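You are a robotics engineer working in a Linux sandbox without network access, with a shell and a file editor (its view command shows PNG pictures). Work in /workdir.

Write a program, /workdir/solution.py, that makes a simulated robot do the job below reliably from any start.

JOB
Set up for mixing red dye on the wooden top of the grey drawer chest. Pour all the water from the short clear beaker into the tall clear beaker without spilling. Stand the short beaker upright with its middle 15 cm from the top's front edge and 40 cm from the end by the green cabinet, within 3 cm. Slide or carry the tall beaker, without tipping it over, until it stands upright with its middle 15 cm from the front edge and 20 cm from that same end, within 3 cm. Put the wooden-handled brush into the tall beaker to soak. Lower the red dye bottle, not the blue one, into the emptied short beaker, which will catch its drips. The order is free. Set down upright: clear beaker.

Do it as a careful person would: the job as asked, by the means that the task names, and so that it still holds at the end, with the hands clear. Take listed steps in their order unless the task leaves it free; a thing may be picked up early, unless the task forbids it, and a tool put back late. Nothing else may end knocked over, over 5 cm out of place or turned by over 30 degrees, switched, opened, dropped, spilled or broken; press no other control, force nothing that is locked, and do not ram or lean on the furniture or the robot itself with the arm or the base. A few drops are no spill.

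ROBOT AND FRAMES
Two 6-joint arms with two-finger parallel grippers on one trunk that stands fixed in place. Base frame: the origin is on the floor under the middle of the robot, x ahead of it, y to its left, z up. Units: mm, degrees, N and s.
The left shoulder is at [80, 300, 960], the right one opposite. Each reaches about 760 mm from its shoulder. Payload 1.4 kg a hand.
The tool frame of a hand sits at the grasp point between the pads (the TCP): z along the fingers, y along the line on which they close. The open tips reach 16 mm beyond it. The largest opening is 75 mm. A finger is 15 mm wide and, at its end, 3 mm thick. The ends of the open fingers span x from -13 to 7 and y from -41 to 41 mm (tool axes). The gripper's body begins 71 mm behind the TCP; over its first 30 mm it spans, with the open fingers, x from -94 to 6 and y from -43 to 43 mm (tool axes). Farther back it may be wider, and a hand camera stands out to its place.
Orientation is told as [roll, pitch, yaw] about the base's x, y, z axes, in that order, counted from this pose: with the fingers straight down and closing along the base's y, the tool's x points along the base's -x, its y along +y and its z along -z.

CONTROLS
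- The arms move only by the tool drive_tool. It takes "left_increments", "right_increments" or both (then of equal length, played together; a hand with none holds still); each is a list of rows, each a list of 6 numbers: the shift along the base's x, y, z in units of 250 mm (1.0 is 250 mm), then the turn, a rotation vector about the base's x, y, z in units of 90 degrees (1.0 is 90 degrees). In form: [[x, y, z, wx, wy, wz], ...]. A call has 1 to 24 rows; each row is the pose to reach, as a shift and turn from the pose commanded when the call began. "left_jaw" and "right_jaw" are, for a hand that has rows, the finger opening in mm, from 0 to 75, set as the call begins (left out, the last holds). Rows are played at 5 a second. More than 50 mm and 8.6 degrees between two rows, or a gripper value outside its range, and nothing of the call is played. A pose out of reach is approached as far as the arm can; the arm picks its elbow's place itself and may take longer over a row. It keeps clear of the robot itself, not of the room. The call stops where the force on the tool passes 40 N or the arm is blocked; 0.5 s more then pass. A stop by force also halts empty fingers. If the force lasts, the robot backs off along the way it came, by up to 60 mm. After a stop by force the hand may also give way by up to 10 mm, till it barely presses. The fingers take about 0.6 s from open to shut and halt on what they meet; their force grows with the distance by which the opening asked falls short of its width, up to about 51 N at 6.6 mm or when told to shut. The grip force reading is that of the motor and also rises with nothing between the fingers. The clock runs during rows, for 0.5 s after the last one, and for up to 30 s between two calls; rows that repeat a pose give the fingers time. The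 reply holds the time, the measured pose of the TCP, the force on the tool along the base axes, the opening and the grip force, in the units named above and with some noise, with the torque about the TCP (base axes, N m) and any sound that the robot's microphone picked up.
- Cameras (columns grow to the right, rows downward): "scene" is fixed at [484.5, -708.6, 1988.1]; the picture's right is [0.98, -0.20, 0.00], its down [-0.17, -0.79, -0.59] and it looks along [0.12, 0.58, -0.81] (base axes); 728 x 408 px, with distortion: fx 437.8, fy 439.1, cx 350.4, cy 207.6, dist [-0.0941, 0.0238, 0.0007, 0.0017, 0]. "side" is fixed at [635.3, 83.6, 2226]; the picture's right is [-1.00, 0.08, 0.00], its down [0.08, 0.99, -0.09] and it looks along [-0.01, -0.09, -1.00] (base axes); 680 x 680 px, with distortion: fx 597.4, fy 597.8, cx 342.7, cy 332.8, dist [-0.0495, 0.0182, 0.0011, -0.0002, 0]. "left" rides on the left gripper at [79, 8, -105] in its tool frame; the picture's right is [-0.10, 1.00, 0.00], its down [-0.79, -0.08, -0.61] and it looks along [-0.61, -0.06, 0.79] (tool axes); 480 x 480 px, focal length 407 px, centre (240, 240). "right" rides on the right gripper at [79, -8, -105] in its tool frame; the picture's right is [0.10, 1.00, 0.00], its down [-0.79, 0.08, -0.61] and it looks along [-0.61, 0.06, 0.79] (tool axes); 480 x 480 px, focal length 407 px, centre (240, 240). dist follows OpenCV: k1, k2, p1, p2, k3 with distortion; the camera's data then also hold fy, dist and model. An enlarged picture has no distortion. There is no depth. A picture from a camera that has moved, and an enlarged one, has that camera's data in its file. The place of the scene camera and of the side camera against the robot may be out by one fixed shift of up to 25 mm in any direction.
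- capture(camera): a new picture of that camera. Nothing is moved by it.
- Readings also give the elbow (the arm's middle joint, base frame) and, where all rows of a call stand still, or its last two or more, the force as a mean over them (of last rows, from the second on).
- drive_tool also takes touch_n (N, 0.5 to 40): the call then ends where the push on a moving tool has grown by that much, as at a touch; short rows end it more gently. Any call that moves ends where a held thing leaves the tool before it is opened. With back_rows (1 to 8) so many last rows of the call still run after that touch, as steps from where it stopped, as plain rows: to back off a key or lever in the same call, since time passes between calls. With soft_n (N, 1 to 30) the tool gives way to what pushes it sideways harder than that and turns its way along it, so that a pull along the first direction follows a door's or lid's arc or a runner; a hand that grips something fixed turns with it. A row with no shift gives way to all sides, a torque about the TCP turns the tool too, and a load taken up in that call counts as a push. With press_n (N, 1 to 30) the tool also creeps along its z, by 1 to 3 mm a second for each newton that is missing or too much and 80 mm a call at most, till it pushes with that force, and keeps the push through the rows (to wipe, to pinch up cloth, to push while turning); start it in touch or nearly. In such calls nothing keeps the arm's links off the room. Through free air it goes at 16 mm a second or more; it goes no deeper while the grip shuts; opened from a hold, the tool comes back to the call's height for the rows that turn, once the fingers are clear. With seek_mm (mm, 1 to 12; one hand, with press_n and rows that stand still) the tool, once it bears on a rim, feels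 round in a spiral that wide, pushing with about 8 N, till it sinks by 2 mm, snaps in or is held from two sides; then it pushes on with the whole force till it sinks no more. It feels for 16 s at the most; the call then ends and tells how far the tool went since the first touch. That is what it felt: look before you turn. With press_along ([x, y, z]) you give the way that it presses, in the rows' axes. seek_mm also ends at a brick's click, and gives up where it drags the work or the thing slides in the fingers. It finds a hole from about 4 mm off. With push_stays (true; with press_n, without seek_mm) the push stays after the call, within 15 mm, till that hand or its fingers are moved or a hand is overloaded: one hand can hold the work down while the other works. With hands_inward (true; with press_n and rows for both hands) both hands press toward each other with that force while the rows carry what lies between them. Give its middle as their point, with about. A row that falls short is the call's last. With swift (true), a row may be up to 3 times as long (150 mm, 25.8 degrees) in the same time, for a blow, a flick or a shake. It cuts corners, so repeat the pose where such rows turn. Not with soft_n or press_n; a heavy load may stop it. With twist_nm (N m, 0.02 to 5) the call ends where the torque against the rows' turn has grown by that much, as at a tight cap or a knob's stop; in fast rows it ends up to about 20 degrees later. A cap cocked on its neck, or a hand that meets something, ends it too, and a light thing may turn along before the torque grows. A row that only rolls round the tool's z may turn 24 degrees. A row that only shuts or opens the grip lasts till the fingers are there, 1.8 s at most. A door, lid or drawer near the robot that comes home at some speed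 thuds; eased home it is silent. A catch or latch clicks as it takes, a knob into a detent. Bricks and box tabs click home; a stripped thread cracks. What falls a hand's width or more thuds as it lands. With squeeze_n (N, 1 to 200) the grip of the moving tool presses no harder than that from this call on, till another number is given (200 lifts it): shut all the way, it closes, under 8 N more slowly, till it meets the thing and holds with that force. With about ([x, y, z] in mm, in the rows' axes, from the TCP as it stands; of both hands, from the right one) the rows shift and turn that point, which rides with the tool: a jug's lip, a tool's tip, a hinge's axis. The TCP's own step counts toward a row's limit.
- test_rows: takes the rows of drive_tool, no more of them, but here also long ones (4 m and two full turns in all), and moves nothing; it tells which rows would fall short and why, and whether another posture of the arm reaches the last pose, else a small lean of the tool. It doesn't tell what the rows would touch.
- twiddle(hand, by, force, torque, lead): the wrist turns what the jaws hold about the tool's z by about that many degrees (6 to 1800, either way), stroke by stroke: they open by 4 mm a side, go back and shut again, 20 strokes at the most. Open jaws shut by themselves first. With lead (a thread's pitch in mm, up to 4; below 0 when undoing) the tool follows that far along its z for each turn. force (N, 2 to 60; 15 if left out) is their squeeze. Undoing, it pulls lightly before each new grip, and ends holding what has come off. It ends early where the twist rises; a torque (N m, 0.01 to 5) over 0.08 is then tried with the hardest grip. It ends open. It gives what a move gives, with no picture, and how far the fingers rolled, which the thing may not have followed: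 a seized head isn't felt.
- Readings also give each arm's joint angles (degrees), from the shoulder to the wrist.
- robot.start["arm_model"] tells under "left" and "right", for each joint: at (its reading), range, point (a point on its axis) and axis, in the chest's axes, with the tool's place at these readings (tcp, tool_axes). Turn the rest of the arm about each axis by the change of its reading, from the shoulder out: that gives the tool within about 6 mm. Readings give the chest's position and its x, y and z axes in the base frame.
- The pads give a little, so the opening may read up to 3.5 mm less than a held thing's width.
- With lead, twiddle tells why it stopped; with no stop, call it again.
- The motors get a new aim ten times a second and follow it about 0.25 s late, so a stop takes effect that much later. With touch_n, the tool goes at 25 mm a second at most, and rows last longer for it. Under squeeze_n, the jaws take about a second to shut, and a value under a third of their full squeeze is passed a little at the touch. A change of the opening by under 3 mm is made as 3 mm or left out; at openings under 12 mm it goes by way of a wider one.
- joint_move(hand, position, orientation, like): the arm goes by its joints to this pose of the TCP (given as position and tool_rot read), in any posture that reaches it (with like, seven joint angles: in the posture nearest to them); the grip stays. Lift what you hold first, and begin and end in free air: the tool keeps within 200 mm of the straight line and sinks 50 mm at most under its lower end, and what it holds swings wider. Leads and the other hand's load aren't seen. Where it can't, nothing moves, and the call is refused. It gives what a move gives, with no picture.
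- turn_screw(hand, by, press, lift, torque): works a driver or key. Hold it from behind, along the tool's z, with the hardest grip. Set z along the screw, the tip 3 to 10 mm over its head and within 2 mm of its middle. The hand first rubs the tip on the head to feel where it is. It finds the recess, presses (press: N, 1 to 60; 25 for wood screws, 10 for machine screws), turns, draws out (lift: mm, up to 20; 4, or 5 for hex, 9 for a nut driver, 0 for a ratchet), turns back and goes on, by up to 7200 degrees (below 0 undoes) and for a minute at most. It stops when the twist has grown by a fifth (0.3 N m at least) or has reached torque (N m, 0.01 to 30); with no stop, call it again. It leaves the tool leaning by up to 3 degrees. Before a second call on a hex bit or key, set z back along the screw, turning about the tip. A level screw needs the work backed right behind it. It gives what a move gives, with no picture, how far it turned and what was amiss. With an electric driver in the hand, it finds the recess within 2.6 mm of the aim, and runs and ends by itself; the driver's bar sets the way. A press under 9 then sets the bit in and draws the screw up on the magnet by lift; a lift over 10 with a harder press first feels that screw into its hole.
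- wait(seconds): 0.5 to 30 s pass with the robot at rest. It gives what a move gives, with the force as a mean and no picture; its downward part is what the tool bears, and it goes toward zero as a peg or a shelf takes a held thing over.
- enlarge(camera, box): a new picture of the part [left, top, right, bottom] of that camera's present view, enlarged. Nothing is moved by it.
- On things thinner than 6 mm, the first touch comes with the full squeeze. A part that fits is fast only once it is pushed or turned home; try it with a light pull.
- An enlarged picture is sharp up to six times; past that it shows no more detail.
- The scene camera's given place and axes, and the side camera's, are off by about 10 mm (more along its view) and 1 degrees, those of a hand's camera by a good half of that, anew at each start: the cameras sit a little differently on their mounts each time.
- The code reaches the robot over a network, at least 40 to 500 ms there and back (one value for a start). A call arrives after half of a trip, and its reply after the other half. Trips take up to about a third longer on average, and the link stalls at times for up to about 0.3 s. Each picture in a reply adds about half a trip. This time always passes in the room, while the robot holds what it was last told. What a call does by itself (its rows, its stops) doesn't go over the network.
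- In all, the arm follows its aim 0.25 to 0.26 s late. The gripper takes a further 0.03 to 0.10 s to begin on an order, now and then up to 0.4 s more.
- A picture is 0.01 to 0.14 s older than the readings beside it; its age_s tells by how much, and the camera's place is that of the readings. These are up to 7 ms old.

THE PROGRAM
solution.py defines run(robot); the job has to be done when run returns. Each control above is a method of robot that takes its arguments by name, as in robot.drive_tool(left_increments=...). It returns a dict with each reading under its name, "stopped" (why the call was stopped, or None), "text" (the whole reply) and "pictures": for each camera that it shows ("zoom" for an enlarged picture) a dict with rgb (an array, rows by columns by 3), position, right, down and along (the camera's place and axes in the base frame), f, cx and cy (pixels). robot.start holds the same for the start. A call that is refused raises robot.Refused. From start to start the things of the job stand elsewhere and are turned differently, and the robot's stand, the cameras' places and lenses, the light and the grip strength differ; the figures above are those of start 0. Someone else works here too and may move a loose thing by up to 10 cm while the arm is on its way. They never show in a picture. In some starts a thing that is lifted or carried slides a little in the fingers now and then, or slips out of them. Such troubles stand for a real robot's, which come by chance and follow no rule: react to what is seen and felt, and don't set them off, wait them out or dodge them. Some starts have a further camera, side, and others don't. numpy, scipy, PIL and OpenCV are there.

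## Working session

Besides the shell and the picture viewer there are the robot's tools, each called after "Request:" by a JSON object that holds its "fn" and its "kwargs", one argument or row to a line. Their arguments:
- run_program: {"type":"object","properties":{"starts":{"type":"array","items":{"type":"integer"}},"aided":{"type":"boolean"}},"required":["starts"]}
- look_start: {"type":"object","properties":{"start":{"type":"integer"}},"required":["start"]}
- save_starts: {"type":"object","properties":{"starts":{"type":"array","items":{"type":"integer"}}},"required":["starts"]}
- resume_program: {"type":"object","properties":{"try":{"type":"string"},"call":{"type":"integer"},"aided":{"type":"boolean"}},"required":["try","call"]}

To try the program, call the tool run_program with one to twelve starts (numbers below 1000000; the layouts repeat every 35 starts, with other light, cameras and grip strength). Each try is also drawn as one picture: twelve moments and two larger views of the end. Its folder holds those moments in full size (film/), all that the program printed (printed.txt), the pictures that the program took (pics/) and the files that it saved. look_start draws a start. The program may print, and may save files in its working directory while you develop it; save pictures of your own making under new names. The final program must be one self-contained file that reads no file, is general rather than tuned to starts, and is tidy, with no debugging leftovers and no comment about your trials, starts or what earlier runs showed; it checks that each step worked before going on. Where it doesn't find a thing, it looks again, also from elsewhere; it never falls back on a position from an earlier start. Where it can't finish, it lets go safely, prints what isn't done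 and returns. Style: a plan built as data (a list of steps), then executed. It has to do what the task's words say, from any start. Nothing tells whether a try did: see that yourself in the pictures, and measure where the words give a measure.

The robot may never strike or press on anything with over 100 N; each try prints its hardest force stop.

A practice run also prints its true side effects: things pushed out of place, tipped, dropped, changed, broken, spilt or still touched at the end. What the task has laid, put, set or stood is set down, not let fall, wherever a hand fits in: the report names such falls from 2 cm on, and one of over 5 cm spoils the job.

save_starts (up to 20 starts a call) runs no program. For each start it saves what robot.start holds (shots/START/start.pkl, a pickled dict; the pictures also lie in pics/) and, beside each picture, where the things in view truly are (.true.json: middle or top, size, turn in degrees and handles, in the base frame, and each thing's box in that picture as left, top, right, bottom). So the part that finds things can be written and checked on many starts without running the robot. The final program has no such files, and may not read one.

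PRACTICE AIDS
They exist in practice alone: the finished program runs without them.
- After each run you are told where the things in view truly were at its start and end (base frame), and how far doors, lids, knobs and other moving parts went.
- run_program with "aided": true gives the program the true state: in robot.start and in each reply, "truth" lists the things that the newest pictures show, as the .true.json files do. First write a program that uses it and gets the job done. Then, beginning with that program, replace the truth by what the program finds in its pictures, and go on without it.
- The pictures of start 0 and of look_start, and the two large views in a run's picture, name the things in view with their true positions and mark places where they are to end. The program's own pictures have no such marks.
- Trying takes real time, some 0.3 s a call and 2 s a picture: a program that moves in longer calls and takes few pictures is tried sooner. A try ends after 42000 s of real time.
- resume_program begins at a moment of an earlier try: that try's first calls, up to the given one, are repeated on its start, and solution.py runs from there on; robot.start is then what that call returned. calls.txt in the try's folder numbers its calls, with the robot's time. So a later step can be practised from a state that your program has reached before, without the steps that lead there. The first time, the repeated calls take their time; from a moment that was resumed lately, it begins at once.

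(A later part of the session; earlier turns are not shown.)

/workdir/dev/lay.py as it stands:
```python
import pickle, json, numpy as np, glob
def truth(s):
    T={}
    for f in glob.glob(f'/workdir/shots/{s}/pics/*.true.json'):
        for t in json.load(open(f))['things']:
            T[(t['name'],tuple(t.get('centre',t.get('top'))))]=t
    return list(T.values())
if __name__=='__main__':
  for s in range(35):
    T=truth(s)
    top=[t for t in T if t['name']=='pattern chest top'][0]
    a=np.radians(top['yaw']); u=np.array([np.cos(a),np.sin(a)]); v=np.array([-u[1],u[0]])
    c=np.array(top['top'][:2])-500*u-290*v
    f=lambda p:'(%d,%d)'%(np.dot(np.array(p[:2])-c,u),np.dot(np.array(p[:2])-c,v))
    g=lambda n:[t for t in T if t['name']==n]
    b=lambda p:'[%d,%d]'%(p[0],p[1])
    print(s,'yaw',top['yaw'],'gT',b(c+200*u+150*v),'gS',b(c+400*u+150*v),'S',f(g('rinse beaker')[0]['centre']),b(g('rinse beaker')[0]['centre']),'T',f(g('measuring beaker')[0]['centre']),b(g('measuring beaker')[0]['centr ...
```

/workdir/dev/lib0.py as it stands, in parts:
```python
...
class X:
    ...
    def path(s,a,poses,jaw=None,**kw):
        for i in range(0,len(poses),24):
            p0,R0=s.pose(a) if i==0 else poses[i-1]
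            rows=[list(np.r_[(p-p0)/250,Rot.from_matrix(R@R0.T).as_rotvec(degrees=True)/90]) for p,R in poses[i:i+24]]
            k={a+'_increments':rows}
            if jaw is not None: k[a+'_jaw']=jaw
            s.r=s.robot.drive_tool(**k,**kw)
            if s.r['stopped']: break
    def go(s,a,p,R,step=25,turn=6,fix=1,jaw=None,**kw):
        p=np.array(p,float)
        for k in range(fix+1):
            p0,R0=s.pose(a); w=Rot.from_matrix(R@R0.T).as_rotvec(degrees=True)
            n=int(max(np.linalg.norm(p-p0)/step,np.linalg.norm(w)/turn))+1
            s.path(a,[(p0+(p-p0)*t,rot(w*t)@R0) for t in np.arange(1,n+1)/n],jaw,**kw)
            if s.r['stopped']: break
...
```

View /workdir/v/a.png

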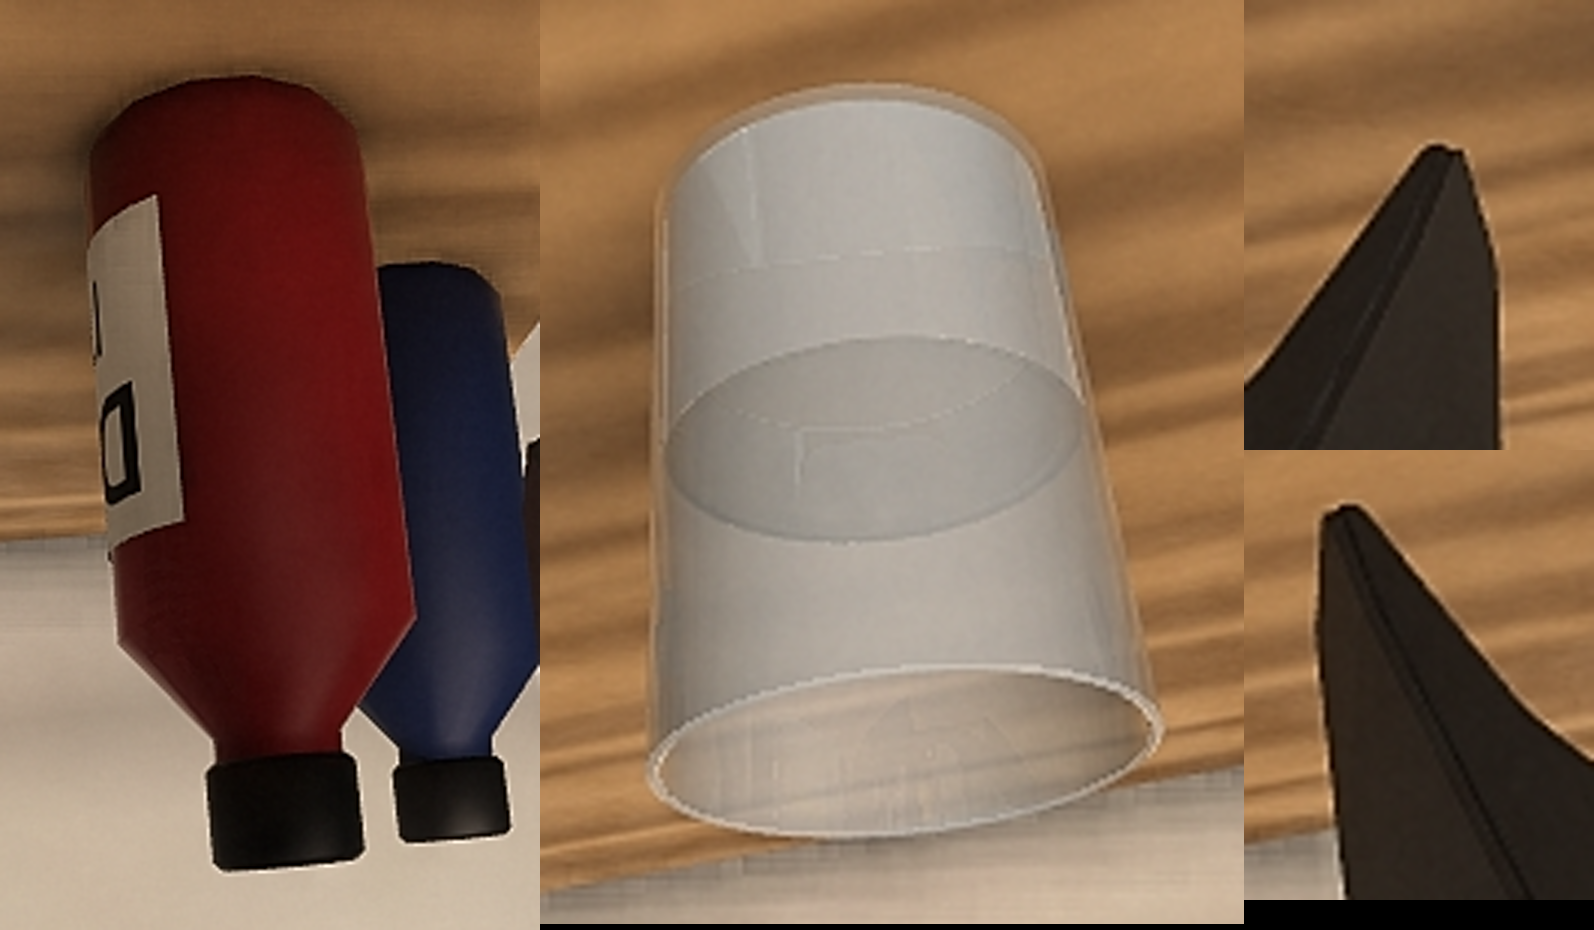

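```bash
cd /workdir; cat > src/10_geom.py <<'E'
"""Set up for mixing red dye on the drawer chest.

Both beakers are wider than the jaws, so they are pinched by the wall; the bottle is
taken by its cap and the brush by the end of its handle. The fixed cameras find the top
and the things on it, a hand's camera guides each grip. Units are mm and degrees; a pose
is a 4 x 4 matrix in the base frame.
"""
import itertools
from dataclasses import dataclass

import cv2
import numpy as np
from scipy import ndimage, optimize
from scipy.spatial.transform import Rotation

# ---------------------------------------------------------------------------- the job

# The top's frame starts at its front corner by the green cabinet: x runs along the
# front edge and y towards the wall.
TOP_HEIGHT = 920.0
TOP_SIZE = (1060.0, 640.0)
TALL, SHORT, RED, BLUE, BRUSH = ("tall beaker", "short beaker", "red bottle", "blue bottle",
                                 "brush")
BEAKERS = (TALL, SHORT)
FLOOR_THICKNESS = 5.0

# A thing's frame starts at the middle of its foot (the brush's: of its bristles' end),
# with z along its axis. Profiles list (z, radius).
BOTTLE_PROFILE = ((0, 25.5), (90, 25.5), (108, 11), (114, 11), (114.1, 13), (130, 13))
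PROFILES = {
    TALL: ((0, 42.5), (150, 50)),
    SHORT: ((0, 34), (100, 40)),
    RED: BOTTLE_PROFILE,
    BLUE: BOTTLE_PROFILE,
    BRUSH: ((0, 14), (58, 14), (58.1, 8.5), (188, 8.5)),
}
HEIGHT = {name: profile[-1][0] for name, profile in PROFILES.items()}
BRUSH_AXIS_HEIGHT = 8.0

# --------------------------------------------------------------------------- geometry

UP = np.array([0.0, 0.0, 1.0])
FINGERS_DOWN = np.diag([-1.0, 1.0, -1.0, 1.0])


def shift(x, y, z):
    """Translation(s); the arguments broadcast."""
    offset = np.stack(np.broadcast_arrays(x, y, z), -1)
    pose = np.broadcast_to(np.eye(4), offset.shape[:-1] + (4, 4)).copy()
    pose[..., :3, 3] = offset
    return pose


def turn(axis, degrees):
    """Rotation(s) about the axis 'x', 'y' or 'z'."""
    i, j = {"x": (1, 2), "y": (2, 0), "z": (0, 1)}[axis]
    angle = np.radians(degrees)
    pose = np.broadcast_to(np.eye(4), np.shape(angle) + (4, 4)).copy()
    pose[..., i, i] = pose[..., j, j] = np.cos(angle)
    pose[..., j, i] = np.sin(angle)
    pose[..., i, j] = -np.sin(angle)
    return pose


def moved(pose, offset, spin=(0.0, 0.0, 0.0)):
    """The pose shifted, and turned about its own origin, in base axes."""
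    result = pose.copy()
    result[:3, :3] = Rotation.from_rotvec(spin, degrees=True).as_matrix() @ pose[:3, :3]
    result[:3, 3] += offset
    return result


def difference(start, end):
    """The shift and the rotation vector that lead from one pose to another."""
    spin = Rotation.from_matrix(end[:3, :3] @ start[:3, :3].T).as_rotvec(degrees=True)
    return end[:3, 3] - start[:3, 3], spin


def between(start, end, step, turn_step):
    """Evenly spaced poses after start, up to and including end."""
    offset, spin = difference(start, end)
    count = int(max(np.linalg.norm(offset) / step, np.linalg.norm(spin) / turn_step)) + 1
    share = np.arange(1, count + 1)[:, None] / count
    poses = shift(*(start[:3, 3] + share * offset).T)
    poses[:, :3, :3] = (Rotation.from_rotvec(share * spin, degrees=True).as_matrix()
                        @ start[:3, :3])
    return poses


def along(waypoints, step, turn_step):
    return np.concatenate([between(a, b, step, turn_step)
                           for a, b in zip(waypoints, waypoints[1:])])


def transform(pose, points):
    """Points (n, 3) under a pose or a stack of poses."""
    return (np.asarray(points, float) @ np.swapaxes(pose[..., :3, :3], -1, -2)
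            + pose[..., None, :3, 3])


def inverse(pose):
    return np.linalg.inv(pose)


def unit(vectors):
    return vectors / np.maximum(np.linalg.norm(vectors, axis=-1, keepdims=True), 1e-9)


def heading(vector):
    return np.degrees(np.arctan2(vector[1], vector[0]))


def lean(pose):
    """The angle between a thing's axis and the vertical."""
    return np.degrees(np.arccos(np.clip(pose[2, 2], -1, 1)))


def apart(a, b):
    """The level distance between the origins of two poses."""
    return np.linalg.norm(a[:2, 3] - b[:2, 3])


def standing(x, y):
    return shift(x, y, TOP_HEIGHT)


def lying(x, y, direction):
    """The brush flat on the top, its handle pointing that way from the bristles' end."""
    return (shift(x, y, TOP_HEIGHT + BRUSH_AXIS_HEIGHT) @ turn("z", direction)
            @ turn("y", 90.0))


def circle(radius, z, count):
    angle = np.arange(count) * 2 * np.pi / count
    return np.stack([radius * np.cos(angle), radius * np.sin(angle), np.full(count, z)], 1)


def radius_at(name, z):
    return np.interp(z, *np.transpose(PROFILES[name]))


# ------------------------------------------------------------------ reach and clearance

SHOULDERS = {"left": np.array([60.0, 300.0, 960.0]), "right": np.array([60.0, -300.0, 960.0])}
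UPPER_ARM, FOREARM, FOREARM_SET, SHOULDER_OFFSET, WRIST_LINK = 264.0, 252.2, 13.75, 20.0, 74.0
TCP_FROM_WRIST = np.array([44.0, 0.0, 166.3])
REST = {side: shift(285.0, shoulder[1], 1015.0) @ turn("y", -55.0) @ FINGERS_DOWN
        for side, shoulder in SHOULDERS.items()}


def posture(side, tools):
    """For tool poses (n, 4, 4): the degrees left to the nearest joint limit, and the
    places of the elbow and of the forearm's end."""
    wrist = tools[:, :3, 3] - tools[:, :3, :3] @ TCP_FROM_WRIST - SHOULDERS[side]
    outward = unit(wrist * [1, 1, 0])
    normal = np.cross(UP, outward)
    tool_x, tool_z = tools[:, :3, 0], tools[:, :3, 2]
    pitch = np.arctan2((tool_z * outward).sum(1), tool_z[:, 2]) % (2 * np.pi)
    link = outward * np.sin(pitch)[:, None] + UP * np.cos(pitch)[:, None]
    forearm_end = wrist - WRIST_LINK * link
    out, up = (forearm_end * outward).sum(1) - SHOULDER_OFFSET, forearm_end[:, 2]
    span = np.hypot(out, up)
    bend = np.arccos(np.clip((span ** 2 - UPPER_ARM ** 2 - FOREARM ** 2)
                             / (2 * UPPER_ARM * FOREARM), -1, 1))
    lift = np.arctan2(out, up) - np.arctan2(FOREARM * np.sin(bend),
                                            UPPER_ARM + FOREARM * np.cos(bend))
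    swing = np.arcsin(np.clip((tool_z * normal).sum(1), -1, 1))
    roll = np.arccos(np.clip((np.cross(normal, link) * tool_x).sum(1), -1, 1))
    slack = np.min([
        100 - np.abs(np.degrees(np.arctan2(wrist[:, 1], wrist[:, 0]))),
        np.degrees(lift) + 70,
        170 - FOREARM_SET - np.degrees(bend),
        (UPPER_ARM + FOREARM - span) / 2,
        88 - np.abs(np.degrees(pitch - lift - bend) - FOREARM_SET),
        75 - np.abs(np.degrees(swing)),
        118 - np.degrees(roll),
    ], axis=0)
    elbow = (outward * (SHOULDER_OFFSET + UPPER_ARM * np.sin(lift))[:, None]
             + UP * UPPER_ARM * np.cos(lift)[:, None])
    return slack, elbow + SHOULDERS[side], forearm_end + SHOULDERS[side]


def finger_spheres(jaw):
    """Rows of (x, y, z, radius) in the tool frame."""
    one = ((-1, 2, 10, 6), (-2, 3, -6, 8), (-5, 8, -28, 12), (-9, 12, -54, 16),
           (-32, 8, -44, 15), (-58, 8, -62, 14))
    return np.array([(x, sign * (jaw / 2 + y), z, r) for x, y, z, r in one for sign in (-1, 1)])


HAND_SPHERES = np.array(
    [(x, y, -90, 21) for x in (-14, -44, -74) for y in (-27, 0, 27)]
    + [(-44, 0, -125, 36), (-44, 0, -166, 40), (10, 0, -125, 10), (35, 0, -120, 10),
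       (58, 0, -115, 12), (84, 0, -112, 22)], float)


def thing_spheres(name):
    levels = np.linspace(0, HEIGHT[name], int(HEIGHT[name] / 30) + 2)
    rings = np.concatenate([circle(radius_at(name, z), z, 12) for z in levels])
    return np.column_stack([rings, np.zeros(len(rings))])


def distance_to(name, pose, points):
    """The distance of points from a thing, taken as solid; negative inside."""
    local = (points - pose[:3, 3]) @ pose[:3, :3]
    z = local[..., 2]
    side = np.hypot(local[..., 0], local[..., 1]) - radius_at(name, z)
    end = np.maximum(z - HEIGHT[name], -z)
    return (np.hypot(np.maximum(side, 0), np.maximum(end, 0))
            + np.minimum(np.maximum(side, end), 0))


@dataclass
class Scene:
    """The top's pose and the poses of the things on it."""
    top: np.ndarray
    things: dict

    def spot(self, x, y):
        return standing(*transform(self.top, [(x, y, 0)])[0, :2])

    def with_thing(self, name, pose):
        return Scene(self.top, {**self.things, name: pose})

    def without(self, *names):
        return Scene(self.top, {n: p for n, p in self.things.items() if n not in names})

    def gap(self, side, points, radii, floor=True):
        """The least gap from spheres (n, k) to the things, the wall, the cabinet, the
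        other hand at rest and, if asked, the top."""
        local = (points - self.top[:3, 3]) @ self.top[:3, :3]
        other = REST["right" if side == "left" else "left"][:3, 3] - (90, 0, 0)
        gaps = [TOP_SIZE[1] - local[..., 1],
                np.maximum(local[..., 0] + 50, 60 - local[..., 1]),
                np.linalg.norm((points - other)[..., :2], axis=-1) - 120]
        gaps += [distance_to(name, pose, points) for name, pose in self.things.items()]
        if floor:
            gaps.append(local[..., 2])
        return (np.min(gaps, axis=0) - radii).min(axis=1)
E
cat > src/20_plan.py <<'E'


# --------------------------------------------------------------------------- planning

IMPOSSIBLE = 1e4
JAW = {TALL: 40.0, SHORT: 38.0, RED: 56.0, BLUE: 56.0, BRUSH: 40.0}
PINCH_LENGTH = 48.0
BRUSH_GRIP = 166.0
CARRY_HEIGHT = 35.0
SPINS = np.arange(0.0, 360.0, 10.0)

# The short beaker's tilt, and how far its lip then lies inside and above the tall rim.
POUR_CURVE = np.array([(0, -24, 45), (15, -4, 55), (30, 16, 64), (45, 28, 57), (60, 32, 45),
                       (75, 34, 36), (90, 36, 32), (104, 38, 36)], float)


def strain(side, scene, tools, jaw, target=None, load=None, on_top=False):
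    """A cost for each tool pose, rising as the joint limits or obstacles come near.

    The fingers may touch the target. load is (name, its pose in the tool frame). With
    on_top the fingers and the load may touch the top as well.
    """
    shape = tools.shape[:-2]
    tools = tools.reshape(-1, 4, 4)
    slack, elbow, forearm_end = posture(side, tools)
    cost = np.full(len(tools), IMPOSSIBLE)
    reached = slack > 0.5
    if not reached.any():
        return cost.reshape(shape)
    tools, elbow, forearm_end = tools[reached], elbow[reached], forearm_end[reached]
    share = np.linspace(0, 1, 5)[None, :, None]
    forearm = elbow[:, None] * share + forearm_end[:, None] * (1 - share)
    free = finger_spheres(jaw)
    if load:
        carried = thing_spheres(load[0])
        carried[:, :3] = transform(load[1], carried[:, :3])
        free = np.concatenate([free, carried])
    gap = np.min([
        scene.gap(side, forearm, 42.0),
        scene.gap(side, transform(tools, HAND_SPHERES[:, :3]), HAND_SPHERES[:, 3]),
        scene.without(target).gap(side, transform(tools, free[:, :3]), free[:, 3], not on_top),
    ], axis=0)
    cost[reached] = np.where(gap < 3, IMPOSSIBLE,
                             (np.maximum(28 - gap, 0) / 5) ** 2
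                             + (np.maximum(8 - slack[reached], 0) / 1.5) ** 2)
    return cost.reshape(shape)


def grips(name):
    """The ways to hold a thing: tool poses in its frame, and a cost for each."""
    if name in BEAKERS:
        pitch, hand = (a.ravel() for a in np.meshgrid(np.arange(25.0, 77, 3), (-1, 1)))
        depth = PINCH_LENGTH / 2 * np.cos(np.radians(pitch))
        wall = radius_at(name, HEIGHT[name] - depth) - 4
        tools = (shift(-2.0, hand * wall, HEIGHT[name] - depth) @ turn("x", -3.0 * hand)
                 @ turn("y", -pitch) @ FINGERS_DOWN @ shift(-7.0, 0.0, PINCH_LENGTH / 2 - 16))
        return tools, (np.maximum(pitch - 38, 0) / 8) ** 2
    if name == BRUSH:
        pitch = np.arange(55.0, 116, 5)
        tools = (shift(0.0, 0.0, BRUSH_GRIP) @ turn("y", -pitch) @ FINGERS_DOWN
                 @ shift(0.0, 0.0, -7.0))
        return tools, ((pitch - 82) / 15) ** 2
    pitch = np.arange(30.0, 86, 5)
    tools = (shift(0.0, 0.0, HEIGHT[name] - 8.5) @ turn("y", -pitch) @ FINGERS_DOWN
             @ shift(1.0, 0.0, -4.0))
    return tools, ((pitch - 50) / 20) ** 2


def approach(name, things, grip):
    """The tool poses for looking at a thing, for hovering over it and for gripping it."""
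    tools = things @ grip
    if name == BRUSH:
        look = shift(0.0, 0.0, 38.0) @ tools @ shift(0.0, 0.0, -8.0)
        return look, shift(0.0, 0.0, 22.0) @ tools, tools
    if name in BEAKERS:
        hover = shift(-8.0, 0.0, 16 + PINCH_LENGTH * -grip[..., 2, 2]) @ grip
        look = shift(-60.0, -0.8 * grip[..., 1, 3], 4.0) @ hover
        return things @ look, things @ hover, tools
    return things @ shift(-70.0, 0.0, 8.0) @ grip, things @ shift(-30.0, 0.0, 6.0) @ grip, tools


def pouring(tall, facing, hand, tilts):
    """The short beaker's poses at these tilts. It is held on the side `hand` (+1: its
    y side), and its x axis keeps the direction `facing`."""
    inside, above = (np.interp(tilts, POUR_CURVE[:, 0], POUR_CURVE[:, k]) for k in (1, 2))
    lip = shift(0.0, hand * (radius_at(TALL, HEIGHT[TALL]) - inside), HEIGHT[TALL] + above)
    from_lip = shift(0.0, hand * radius_at(SHORT, HEIGHT[SHORT]), -HEIGHT[SHORT])
    return shift(*tall[:3, 3]) @ turn("z", facing) @ lip @ turn("x", hand * tilts) @ from_lip


def awkwardness(side, things):
    """A small cost for reaching round a thing instead of straight at it."""
    outward = unit((things[..., :3, 3] - SHOULDERS[side]) * [1, 1, 0])
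    return 6 * (1 - (outward * things[..., :3, 0]).sum(-1))


def attitudes(name, pose):
    """A thing's pose spun about its own axis, which changes nothing but where a grip
    comes from, and a cost for each spin."""
    if lean(pose) > 45:
        roll = np.arange(-30.0, 31, 5)
        return pose @ turn("z", roll), (roll / 10) ** 2
    return pose @ turn("z", SPINS), np.zeros(len(SPINS))


def pick_costs(side, scene, name, tools):
    """The costs (spins, grips) of taking a thing, and the thing's pose for each spin."""
    poses, spin_cost = attitudes(name, scene.things[name])
    things = poses[:, None]
    look, hover, grip = approach(name, things, tools)
    lifted = shift(0.0, 0.0, CARRY_HEIGHT) @ grip
    cost = np.max([strain(side, scene, look, JAW[name]),
                   strain(side, scene, np.stack([hover, lifted]), JAW[name], name).max(0),
                   strain(side, scene, grip, JAW[name], name, on_top=True)], axis=0)
    return cost + spin_cost[:, None] + (name != BRUSH) * awkwardness(side, things), poses


def entry_height(container):
    return HEIGHT[container] + 18 - FLOOR_THICKNESS if container else CARRY_HEIGHT


def put_costs(side, scene, name, tools, place, container=None):
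    """The costs (spins, grips) of putting a held thing at a place and letting go."""
    poses, spin_cost = attitudes(name, place)
    down = poses[:, None] @ tools
    over = shift(0.0, 0.0, entry_height(container)) @ down
    clear = approach(name, poses[:, None], tools)[1]
    cost = np.max([
        strain(side, scene.without(name), over, JAW[name]),
        strain(side, scene.without(name), np.stack([down, clear]), JAW[name], container,
               on_top=True).max(0)], axis=0)
    return cost + spin_cost[:, None] + (lean(place) < 45) * awkwardness(side, poses[:, None]), poses


def pour_costs(side, scene, tools):
    """The costs (facings, grips) of emptying the held short beaker into the tall one."""
    cost = np.empty((len(SPINS), len(tools)))
    others = scene.without(SHORT)
    for k, grip in enumerate(tools):
        things = pouring(scene.things[TALL], SPINS[:, None], np.sign(grip[1, 3]), POUR_CURVE[:, 0])
        cost[:, k] = (strain(side, others, things @ grip, 10.0, TALL, (SHORT, inverse(grip))).max(1)
                      + awkwardness(side, things[:, 0]))
    return cost
E
cat > dev/base.py <<'E'
import sys,glob,json,pickle,time
sys.path.insert(0,'/workdir/dev')
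from lay import truth
exec(''.join(open(f).read() for f in sorted(glob.glob('/workdir/src/[0-9]*.py'))))
BLUEPOS={}
def scene_from_truth(T,blue=None):
    top=[t for t in T if t['name']=='pattern chest top'][0]
    TOP=shift(*top['top'])@turn('z',top['yaw'])@shift(-530.,-320.,0.)
    g=lambda n:[t for t in T if t['name']==n]
    th={TALL:standing(*g('measuring beaker')[0]['centre'][:2]),SHORT:standing(*g('rinse beaker')[0]['centre'][:2])}
    d=g('dye bottle'); th[RED]=standing(*d[0]['centre'][:2])
    if len(d)>1: th[BLUE]=standing(*d[1]['centre'][:2])
    elif blue is not None: th[BLUE]=standing(*blue)
    b=g('cement brush')[0]; a=np.radians(b['yaw'])
    th[BRUSH]=lying(b['centre'][0]+94*np.cos(a),b['centre'][1]+94*np.sin(a),b['yaw']+180)
    return Scene(TOP,th)
def start(s): return pickle.load(open(f'/workdir/shots/{s}/start.pkl','rb'))
E
cat > dev/feas.py <<'E'
from base import *
def tr(sc,name,place,cont=None,pour=False):
    G,gc=grips(name); out=[]
    for side in SHOULDERS:
        a=pick_costs(side,sc,name,G)[0]; b=put_costs(side,sc,name,G,place,cont)[0]
        c=pour_costs(side,sc,G).min(0) if pour else 0*gc
        tot=a.min(0)+b.min(0)+c+gc; k=tot.argmin()
        out.append((tot[k],side[0],np.degrees(np.arccos(-G[k][2,2])),a.min(0)[k],b.min(0)[k],c[k]))
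    o=min(out); return '%s%3.0f° %4.0f'%(o[1],o[2],min(o[0],999))
for s in range(35):
    t=time.time(); sc=scene_from_truth(truth(s)); gT=sc.spot(200,150); gS=sc.spot(400,150); up=shift(0,0,5.)
    a=sc.with_thing(TALL,gT); b=a.with_thing(SHORT,gS); c=b.with_thing(RED,up@gS); d=sc.with_thing(SHORT,gS)
    print('%2d'%s,'M',tr(sc,TALL,gT),'| P',tr(a,SHORT,gS,pour=True),'| B',tr(b,RED,up@gS,SHORT),'| K',tr(c,BRUSH,up@gT,TALL),'|| P0',tr(sc,SHORT,gS,pour=True),'B0',tr(d,RED,up@gS,SHORT),'K0',tr(sc.without(TALL,SHORT),BRUSH,up@gT),'%.1f'%(time.time()-t))
E
cd dev; python3 feas.py
```

```text
 0 M l 70°   17 | P l 43°    2 | B l 55°    0 | K l 90°    2 || P0 l 76°   34 B0 l 55°    0 K0 l 90°    2 1.7
 1 M l 37°  999 | P l 55°    6 | B l 60°    0 | K l 90°    4 || P0 l 55°  999 B0 l 60°    0 K0 l 90°    4 1.1
 2 M l 31°  999 | P l 49°    2 | B l 50°    6 | K l 85°    4 || P0 r 61°    8 B0 l 50°    0 K0 l 90°    2 1.6
 3 M r 61°    9 | P r 58°    6 | B l 70°    1 | K r105°    9 || P0 r 70°   16 B0 l 65°    1 K0 r 95°    3 1.4
 4 M l 64°   11 | P l 49°    2 | B l 55°    0 | K l 95°    4 || P0 l 73°   22 B0 l 55°    0 K0 l 95°    4 1.2
 5 M r 67°   14 | P l 58°    8 | B l 75°    2 | K l 80°  999 || P0 r 61°    8 B0 l 75°    2 K0 l110°    8 1.3
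 6 M l 61°    9 | P l 46°    2 | B l 65°    4 | K l100°    3 || P0 r 70°   17 B0 l 55°    0 K0 l100°    3 1.3
 7 M l 40°  999 | P l 61°    8 | B l 85°   13 | K l105°   19 || P0 r 73°   25 B0 l 65°    1 K0 r 85°    4 1.1
 8 M l 37°  999 | P l 49°    2 | B l 55°   21 | K l100°    5 || P0 r 73°   23 B0 l 55°    0 K0 l 85°    2 1.2
 9 M l 76°   42 | P l 40°    1 | B l 60°    0 | K l115°   68 || P0 l 40°  999 B0 l 60°    0 K0 l 95°    6 1.2
10 M l 70°   17 | P l 49°    2 | B l 85°   26 | K l 95°    4 || P0 r 64°   11 B0 l 85°    4 K0 l100°    3 1.5
11 M l 73°   20 | P l 40°    1 | B l 80°    4 | K l 85°    6 || P0 r 58°    8 B0 l 80°    2 K0 l 85°    2 1.5
12 M l 76°   37 | P l 67°   14 | B l 60°    1 | K l 85°    2 || P0 l 58°  999 B0 l 60°    0 K0 l 85°    2 1.1
13 M l 58°    7 | P l 55°    5 | B l 50°  999 | K l 95°    8 || P0 l 67°   16 B0 l 50°    0 K0 l 85°    2 1.3
14 M l 55°    5 | P l 43°    1 | B l 60°    1 | K l 85°    4 || P0 l 64°   11 B0 l 65°    1 K0 l 85°    2 1.2
15 M l 40°    1 | P l 43°    1 | B l 75°    2 | K l 85°    2 || P0 l 49°    2 B0 l 75°    2 K0 l 85°    2 1.4
16 M l 67°   14 | P l 43°   20 | B r 60°    2 | K l 90°    6 || P0 r 58°    6 B0 l 50°    0 K0 l 95°    3 0.7
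17 M l 70°   18 | P l 49°    2 | B l 55°    0 | K l 85°   12 || P0 l 49°  999 B0 l 55°    0 K0 l 85°    2 0.5
18 M r 76°   23 | P l 58°    6 | B l 65°    1 | K r105°    7 || P0 r 64°   12 B0 l 60°    0 K0 r110°    5 0.6
19 M r 46°    2 | P r 55°    5 | B r 75°    2 | K r 90°   13 || P0 r 52°    3 B0 r 75°    2 K0 r105°    4 0.5
20 M l 34°  999 | P l 52°    6 | B l 80°   17 | K l 65°    5 || P0 l 49°  999 B0 l 65°    1 K0 l 85°    2 0.6
21 M r 61°    9 | P r 43°    1 | B r 70°    1 | K r 85°    4 || P0 r 70°   16 B0 r 70°    1 K0 r 95°    3 0.5
22 M r 52°    5 | P r 61°    9 | B l 80°    4 | K r 85°    9 || P0 r 58°    6 B0 l 70°    1 K0 r100°    3 0.6
23 M l 76°   23 | P l 52°    3 | B l 75°   26 | K l105°    8 || P0 r 55°    5 B0 l 55°    0 K0 l110°    7 0.6
24 M r 70°   17 | P l 49°    3 | B l 65°    1 | K l 90°    4 || P0 r 58°    6 B0 l 60°    0 K0 l 95°    3 0.8
25 M r 52°    4 | P r 61°    8 | B l 60°    0 | K l 70°    7 || P0 r 61°    8 B0 l 60°    0 K0 l 70°    3 0.9
26 M l 76°   24 | P l 58°    6 | B l 60°    7 | K l110°   20 || P0 l 58°  999 B0 l 60°    0 K0 l105°    6 1.1
27 M r 70°   19 | P l 67°   13 | B l 80°   22 | K l 75°    2 || P0 r 52°    3 B0 l 65°    1 K0 l 75°    2 1.1
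28 M l 76°   26 | P l 49°    2 | B l 55°    0 | K r105°   11 || P0 r 55°    5 B0 l 55°    0 K0 r110°    7 1.3
29 M r 64°   12 | P r 73°   21 | B r 70°    4 | K r105°   15 || P0 r 70°   16 B0 l 65°    1 K0 l 80°    2 0.6
30 M l 70°   19 | P l 46°    1 | B l 50°  999 | K l100°    5 || P0 r 58°    6 B0 l 50°    0 K0 l 85°    2 0.7
31 M l 70°   19 | P l 55°   12 | B l 50°    0 | K l 90°    3 || P0 l 43°  999 B0 l 50°    0 K0 l 90°    3 0.6
32 M l 64°   11 | P l 49°    2 | B l 85°    5 | K l100°    7 || P0 l 73°   19 B0 l 75°    2 K0 l110°    7 0.5
33 M l 73°   23 | P l 49°    2 | B l 55°  999 | K l 85°    2 || P0 r 73°   19 B0 l 60°    0 K0 l 85°    2 0.6
34 M l 70°   19 | P l 46°    2 | B l 55°    0 | K l 95°    7 || P0 r 76°   33 B0 l 55°    0 K0 l100°    3 0.7
```

```bash
cd /workdir; cat > src/25_route.py <<'E'


def route(side, scene, start, end, jaw, load=None, upright=False):
    """Waypoints from start to end that keep clear of everything, or None.

    Straight and raised ways are tried along with random detours. With upright, the tool
    turns about the vertical only.
    """
    def cost_of(waypoints):
        poses = along(waypoints, 14.0, 7.0)
        cost = strain(side, scene, poses, jaw, load=load)
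        if cost[0] >= IMPOSSIBLE and len(cost) > 4:
            cost = cost[3:]
        return cost.max() + 0.3 * cost.sum() + 0.25 * len(poses)

    def detour(share):
        offset, spin = difference(start, end)
        pose = moved(start, share * offset, share * spin)
        jump = random.normal(0, 1, 3) * (80, 80, 60) + (-25, 0, 35)
        pose = moved(pose, jump, UP * random.normal(0, 15))
        if upright:
            return pose
        return moved(pose, np.zeros(3), random.normal(0, 8, 3) - pose[:3, 1] * random.normal(10, 15))

    random = np.random.default_rng(0)
    ways = [[start, end]]
    for height in range(1020, 1280, 30):
        ways.append([start] + [moved(pose, UP * max(height - pose[2, 3], 0))
                               for pose in (start, end)] + [end])
    best = min(ways, key=cost_of)
    least = cost_of(best)
    for attempt in range(1500):
        if attempt > 250 and least < IMPOSSIBLE:
            break
        if attempt % 2 and len(best) > 2:
            way = list(best)
            k = random.integers(1, len(way) - 1)
            spin = random.normal(0, 5, 3) * (UP if upright else 1)
            way[k] = moved(way[k], random.normal(0, 20, 3), spin)
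        else:
            shares = np.sort(random.uniform(0, 1, random.integers(1, 4)))
            way = [start] + [detour(share) for share in shares] + [end]
        cost = cost_of(way)
        if cost < least:
            best, least = way, cost
    return best if least < IMPOSSIBLE else None
E
cat > src/40_arm.py <<'E'


# ------------------------------------------------------------------------------ moving

class Setback(Exception):
    """A step did not go as planned; the job goes on from a fresh look."""


class Arm:
    """One arm. Its joints are soft, so the command is kept apart from the reading."""

    def __init__(self, robot, side):
        self.robot, self.side = robot, side
        self.reading = robot.start
        self.command = self.pose
        self.jaw = self.width
        self.lead = np.zeros(6)

    @property
    def pose(self):
        rotation = Rotation.from_euler("xyz", self.reading[f"{self.side}_tool_rot"], degrees=True)
        pose = shift(*self.reading[f"{self.side}_position"])
        pose[:3, :3] = rotation.as_matrix()
        return pose @ FINGERS_DOWN

    @property
    def width(self):
        return self.reading[f"{self.side}_gripper_width"]

    def play(self, poses, **options):
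        """Send one row for each pose, led by what the arm is known to trail."""
        for first in range(0, len(poses), 24):
            aims = [moved(pose, self.lead[:3], self.lead[3:]) for pose in poses[first:first + 24]]
            rows = [(np.concatenate(difference(self.command, aim)) / np.repeat((250, 90), 3)).tolist()
                    for aim in aims]
            self.reading = self.robot.drive_tool(
                **{f"{self.side}_increments": rows, f"{self.side}_jaw": self.jaw}, **options)
            self.command = aims[-1]
            if self.reading["stopped"] or "out of reach" in self.reading["text"]:
                self.command, self.lead = self.pose, np.zeros(6)
                raise Setback(f"the {self.side} arm stopped short: "
                              f"{self.reading['stopped'] or 'out of reach'}")

    def follow(self, waypoints, step=30.0, turn_step=6.5):
        """Go through the waypoints from the pose last aimed at, easing in and out."""
        start = moved(self.command, -self.lead[:3], -self.lead[3:])
        fine = along([start, *waypoints], step / 8, turn_step / 8)
        done, chosen = 0, []
        while done < len(fine):
            left = len(fine) - done
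            done += min(8, 3 + done // 2, max(2, left // 2), left)
            chosen.append(fine[done - 1])
        self.play(chosen)

    def settle(self, target, tolerance=2.0):
        """Lead the command until the reading lies at the target."""
        for _ in range(4):
            offset, spin = difference(self.pose, target)
            if np.linalg.norm(offset) < tolerance and np.linalg.norm(spin) < 1.5:
                return
            self.lead = np.clip(self.lead + np.concatenate([offset, spin]),
                                -np.repeat((25, 5), 3), np.repeat((25, 5), 3))
            self.play([target] * 2)

    def go(self, target, step=15.0, tolerance=2.0):
        self.follow([target], step)
        self.settle(target, tolerance)

    def relax(self):
        """Stop pressing or pulling: aim where the hand is."""
        self.lead = np.zeros(6)
        self.follow([self.pose])

    def set_jaw(self, opening, **options):
        self.jaw = opening
        self.play([moved(self.command, -self.lead[:3], -self.lead[3:])] * 5, **options)
E
cat > dev/dbg.py <<'E'

import pickle
LOG=[]
def _proj(c,P):
    P=np.atleast_2d(P)-c['position']; z=P@c['along']; x=P@c['right']/z; y=P@c['down']/z
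    return np.stack([c['f']*x+c['cx'],c['f']*y+c['cy']],1)
def keep(tag,cam,r,arm=None):
    LOG.append(dict(tag=tag,cam=cam,pic=list(r['pictures'].values())[0],truth=r.get('truth'),tool=arm.pose if arm else None,width=arm.width if arm else None)); pickle.dump(LOG,open('log.pkl','wb')); return r
def zoom(robot,cam,P,half,tag,arm=None):
    c=robot.start['pictures'][cam]; u,v=_proj(c,P)[0]; h=half*c['f']/((P-c['position'])@c['along']); H,W=c['rgb'].shape[:2]
    return keep(tag,cam,robot.enlarge(camera=cam,box=[int(max(0,u-h)),int(max(0,v-h)),int(min(W,u+h)),int(min(H,v+h))]),arm)
def show(arm,tag,target=None):
    r=arm.reading; a=arm.side
    print(tag,r['clock'],r[a+'_position'],'err',None if target is None else np.concatenate(difference(target,arm.pose)).round(1),'lead',arm.lead.round(0),'F',r[a+'_force'],'w',arm.width,[l for l in r['text'].split('\n') if not l.startswith(('left_','right_','chest','clock','left joints','right joints'))])
def scene_from_truth(T):
    top=[t for t in T if t['name']=='pattern chest top'][0]
    TOP=shift(*top['top'])@turn('z',top['yaw'])@shift(-530.,-320.,0.)
    g=lambda n:[t for t in T if t['name']==n]
    th={TALL:standing(*g('measuring beaker')[0]['centre'][:2]),SHORT:standing(*g('rinse beaker')[0]['centre'][:2])}
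    d=g('dye bottle'); th[RED]=standing(*d[0]['centre'][:2])
    if len(d)>1: th[BLUE]=standing(*d[1]['centre'][:2])
    b=g('cement brush')[0]; a=np.radians(b['yaw'])
    th[BRUSH]=lying(b['centre'][0]+94*np.cos(a),b['centre'][1]+94*np.sin(a),b['yaw']+180)
    return Scene(TOP,th)
TN={TALL:'measuring beaker',SHORT:'rinse beaker',RED:'dye bottle',BRUSH:'cement brush'}
def tt(r,name): return [(t['centre'],t['tilt'],t['foot_top_z']) for t in r.get('truth',[]) if t['name']==TN[name]][:1]
E
cat > dev/e3.py <<'E'
def transfer(robot,arms,sc,name,place,cont=None,pour=False):
    G,gc=grips(name); out=[]
    for side in SHOULDERS:
        a,pa=pick_costs(side,sc,name,G); b,pb=put_costs(side,sc,name,G,place,cont)
        c=pour_costs(side,sc,G) if pour else 0*a
        tot=a.min(0)+b.min(0)+c.min(0)+gc; k=tot.argmin()
        out.append((tot[k],side,G[k],pa[a[:,k].argmin()],pb[b[:,k].argmin()],SPINS[c[:,k].argmin()]))
    cost,side,g,p0,p1,facing=min(out,key=lambda o:o[0]); arm=arms[side]
    print('=====',name,side,cost,np.degrees(np.arccos(-g[2,2])))
    for s,o in arms.items():
        if s!=side and np.linalg.norm(o.pose[:3,3]-REST[s][:3,3])>30: o.follow(route(s,sc,o.pose,REST[s],o.jaw)[1:])
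    look,hover,grip=approach(name,p0,g)
    arm.jaw=JAW[name]; arm.follow(route(side,sc,arm.pose,look,arm.jaw)[1:]); show(arm,'look',look)
    keep(name+'-look',side,robot.capture(camera=side),arm)
    arm.go(hover); keep(name+'-hover',side,robot.capture(camera=side),arm)
    arm.go(grip,8); show(arm,'grip',grip); arm.set_jaw(0); show(arm,'shut',grip)
    held=inverse(arm.pose)@p0
    up=shift(0.,0.,CARRY_HEIGHT)@grip; arm.follow([up],8); show(arm,'lift',up); arm.settle(up,4); show(arm,'lift',up)
    r=keep(name+'-held',side,robot.capture(camera=side),arm); print('believed',transform(arm.pose@held,[(0,0,HEIGHT[name]/2)]).round(),tt(r,name))
    rest=sc.without(name)
    if pour:
        tilts=np.r_[np.arange(0,30,5.),np.arange(30,104.1,2)]
        P=pouring(sc.things[TALL],facing,np.sign(g[1,3]),tilts)@inverse(held)
        arm.follow(route(side,rest,arm.pose,P[0],10,(name,held),True)[1:],15); arm.settle(P[0],4)
        last=0
        for k in (6,14,21,28,len(P)-1):
            arm.play(P[last+1:k+1]); last=k; show(arm,'tilt%d'%tilts[k],P[k])
            r=zoom(robot,'scene',sc.things[TALL][:3,3]+[0,0,150],130,'tilt%d'%tilts[k],arm); print('believed',transform(arm.pose@held,[(0,0,50)]).round(),tt(r,name))
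            if k in (14,21,len(P)-1): keep('tilt%d'%tilts[k],side,robot.capture(camera=side),arm)
        robot.wait(seconds=2)
        arm.play(P[::-2]); arm.play(P[:1])
    down=p1@inverse(held); over=shift(0.,0.,entry_height(cont))@down
    arm.follow(route(side,rest,arm.pose,over,10,(name,held),name!=BRUSH)[1:],20); arm.settle(over); show(arm,'over',over)
    r=zoom(robot,'scene',place[:3,3]+[0,0,100],150,name+'-over',arm); print('believed',transform(arm.pose@held,[(0,0,HEIGHT[name]/2)]).round(),tt(r,name))
    keep(name+'-over',side,robot.capture(camera=side),arm)
    arm.follow([shift(0.,0.,6.)@down],10); arm.lead[2]=0; arm.follow([shift(0.,0.,-6.)@down],5); show(arm,'down',down)
    arm.relax(); arm.set_jaw(JAW[name]); show(arm,'open',down)
    arm.follow([approach(name,p1,g)[1] if name!=BRUSH else arm.pose@shift(0.,0.,-60.)]+([shift(0.,0.,30.)@arm.pose@shift(0.,0.,-70.)] if name==BRUSH else []),10)
    r=zoom(robot,'scene',place[:3,3]+[0,0,80],130,name+'-done',arm); print('goal',place[:3,3].round(),tt(r,name))
    c=[t for t in r['truth'] if t['name']==TN[name]][0]['centre']
    return sc.with_thing(name,shift(c[0],c[1],place[2,3]))
def run(robot):
    arms={s:Arm(robot,s) for s in SHOULDERS}; sc=scene_from_truth(robot.start['truth'])
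    for s,a in arms.items(): a.follow([moved(a.pose,UP*max(0,1020-a.pose[2,3])),REST[s]])
    up=shift(0,0,5.)
    sc=transfer(robot,arms,sc,TALL,sc.spot(200,150))
    sc=transfer(robot,arms,sc,SHORT,sc.spot(400,150),pour=True)
    sc=transfer(robot,arms,sc,RED,up@sc.things[SHORT],SHORT)
    sc=transfer(robot,arms,sc,BRUSH,up@sc.things[TALL],TALL)
E
cat > dev/mk.sh <<'E'
#!/bin/bash
cd /workdir; cat src/[0-9]*.py "$@" > solution.py
E
dev/mk.sh dev/dbg.py dev/e3.py
```

```text
(no output)
```

Request:
{"fn": "run_program", "kwargs": {
  "starts": [0],
  "aided": true
}}

```text
start 0: the program crashed; ended at 90 s after 57 calls; force stops 0; side effects: rinse beaker tipped; rinse beaker is still touched; picture: runs/006_start0/film.png
truly, at the start (base frame, mm): rinse beaker middle [573.0, 219.0, 970.0], turned -4.0 degrees; measuring beaker middle [621.0, -32.0, 995.0], turned -148.0 degrees; pattern chest top top [639.0, -23.0, 920.0], turned -85.0 degrees; cement brush middle [325.0, 149.0, 928.0], turned 98.0 degrees; dye bottle middle [637.0, 420.0, 985.0], turned 20.0 degrees; counter pattern middle [513.0, -289.0, 921.0], turned -85.0 degrees; dye bottle middle [706.0, 471.0, 985.0], turned 95.0 degrees
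truly, at the end (base frame, mm): rinse beaker middle [520.0, 230.0, 1170.0], turned 23.0 degrees; measuring beaker middle [496.0, 280.0, 995.0], turned -156.0 degrees; pattern chest top top [639.0, -23.0, 920.0], turned -85.0 degrees; cement brush middle [325.0, 149.0, 928.0], turned 98.0 degrees; dye bottle middle [637.0, 420.0, 985.0], turned 20.0 degrees; counter pattern middle [513.0, -289.0, 921.0], turned -85.0 degrees; dye bottle middle [706.0, 471.0, 985.0], turned 95.0 degrees; pattern chest size thirty-five drawer middle [531.0, -32.0, 799.0], slid to 0.0 (shut 0.0, open 437.0)
truly, parts that move: pattern chest size thirty-five drawer slides from 0 (shut) to 437 (open) mm: 0 at the start, 0 to 0 on the way, 0 at the end; pattern chest size thirty-six drawer slides from 0 (shut) to 437 (open) mm: 0 at the start, 0 to 0 on the way, 0 at the end
 [ 0.4 -0.7  1.  -0.3 -0.2 -0.1] lead [-1.  0.  9. -0. -1. -0.] F [2.2, -1.5, -0.6] w 10.4 []
lift 65.3 [594.1, 193.4, 1041.6] err [-3.9  0.5  0.8 -0.4  0.4 -0.2] lead [-1.  0.  9. -0. -1. -0.] F [-1.0, 0.0, -3.3] w 10.4 []
lift 66.4 [597.9, 190.8, 1040.0] err [-0.1 -2.1 -0.8 -0.4  0.3 -0.3] lead [ 3. -0.  8.  0. -1.  0.] F [-6.5, 3.3, -6.1] w 10.4 []
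believed [[ 572.  218. 1003.]] [([575.0, 219.0, 1006.0], 4, [952.0, 1059.0])]
tilt30 74.8 [502.7, 176.2, 1155.0] err [-1.9  2.5 -5.5  1.4  1.3  0.5] lead [ 0.  2. 16. -0. -3.  1.] F [1.3, -0.1, -3.0] w 10.4 []
believed [[ 493.  190. 1106.]] [([496.0, 191.0, 1102.0], 26, [1034.0, 1171.0])]
tilt46 77.3 [504.5, 200.1, 1167.2] err [-0.1  4.1 -4.4  1.   1.1  0.9] lead [ 0.  2. 16. -0. -3.  1.] F [4.1, -1.4, 1.7] w 10.4 []
believed [[ 495.  199. 1116.]] [([500.0, 200.0, 1112.0], 43, [1038.0, 1186.0])]
tilt60 80.0 [506.8, 216.3, 1169.3] err [ 2.2  3.7 -4.8  0.7  1.   1.3] lead [ 0.  2. 16. -0. -3.  1.] F [4.3, -0.8, -0.4] w 10.4 []
believed [[ 498.  203. 1120.]] [([505.0, 204.0, 1115.0], 57, [1042.0, 1188.0])]
tilt74 82.6 [508.9, 233.3, 1174.7] err [ 4.3  3.  -1.2  0.3  0.5  1.3] lead [ 0.  2. 16. -0. -3.  1.] F [3.7, 0.9, 0.7] w 10.3 []
believed [[ 501.  208. 1130.]] [([510.0, 209.0, 1125.0], 72, [1058.0, 1193.0])]
tilt104 86.6 [504.1, 274.2, 1198.7] err [-0.5  0.6 15.9  0.1 -2.4  0.5] lead [ 0.  2. 16. -0. -3.  1.] F [-2.1, -1.3, -0.2] w 6.8 []
believed [[ 497.  230. 1172.]] [([520.0, 230.0, 1170.0], 104, [1104.0, 1236.0])]
Traceback (most recent call last):
  File "solution.py", line 576, in run
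    sc=transfer(robot,arms,sc,SHORT,sc.spot(400,150),pour=True)
  File "solution.py", line 560, in transfer
    arm.play(P[::-2]); arm.play(P[:1])
    ~~~~~~~~^^^^^^^^^
  File "solution.py", line 463, in play
    self.reading = self.robot.drive_tool(
                   ~~~~~~~~~~~~~~~~~~~~~^
Refused: row 21 steps farther than a row can; nothing moved
```

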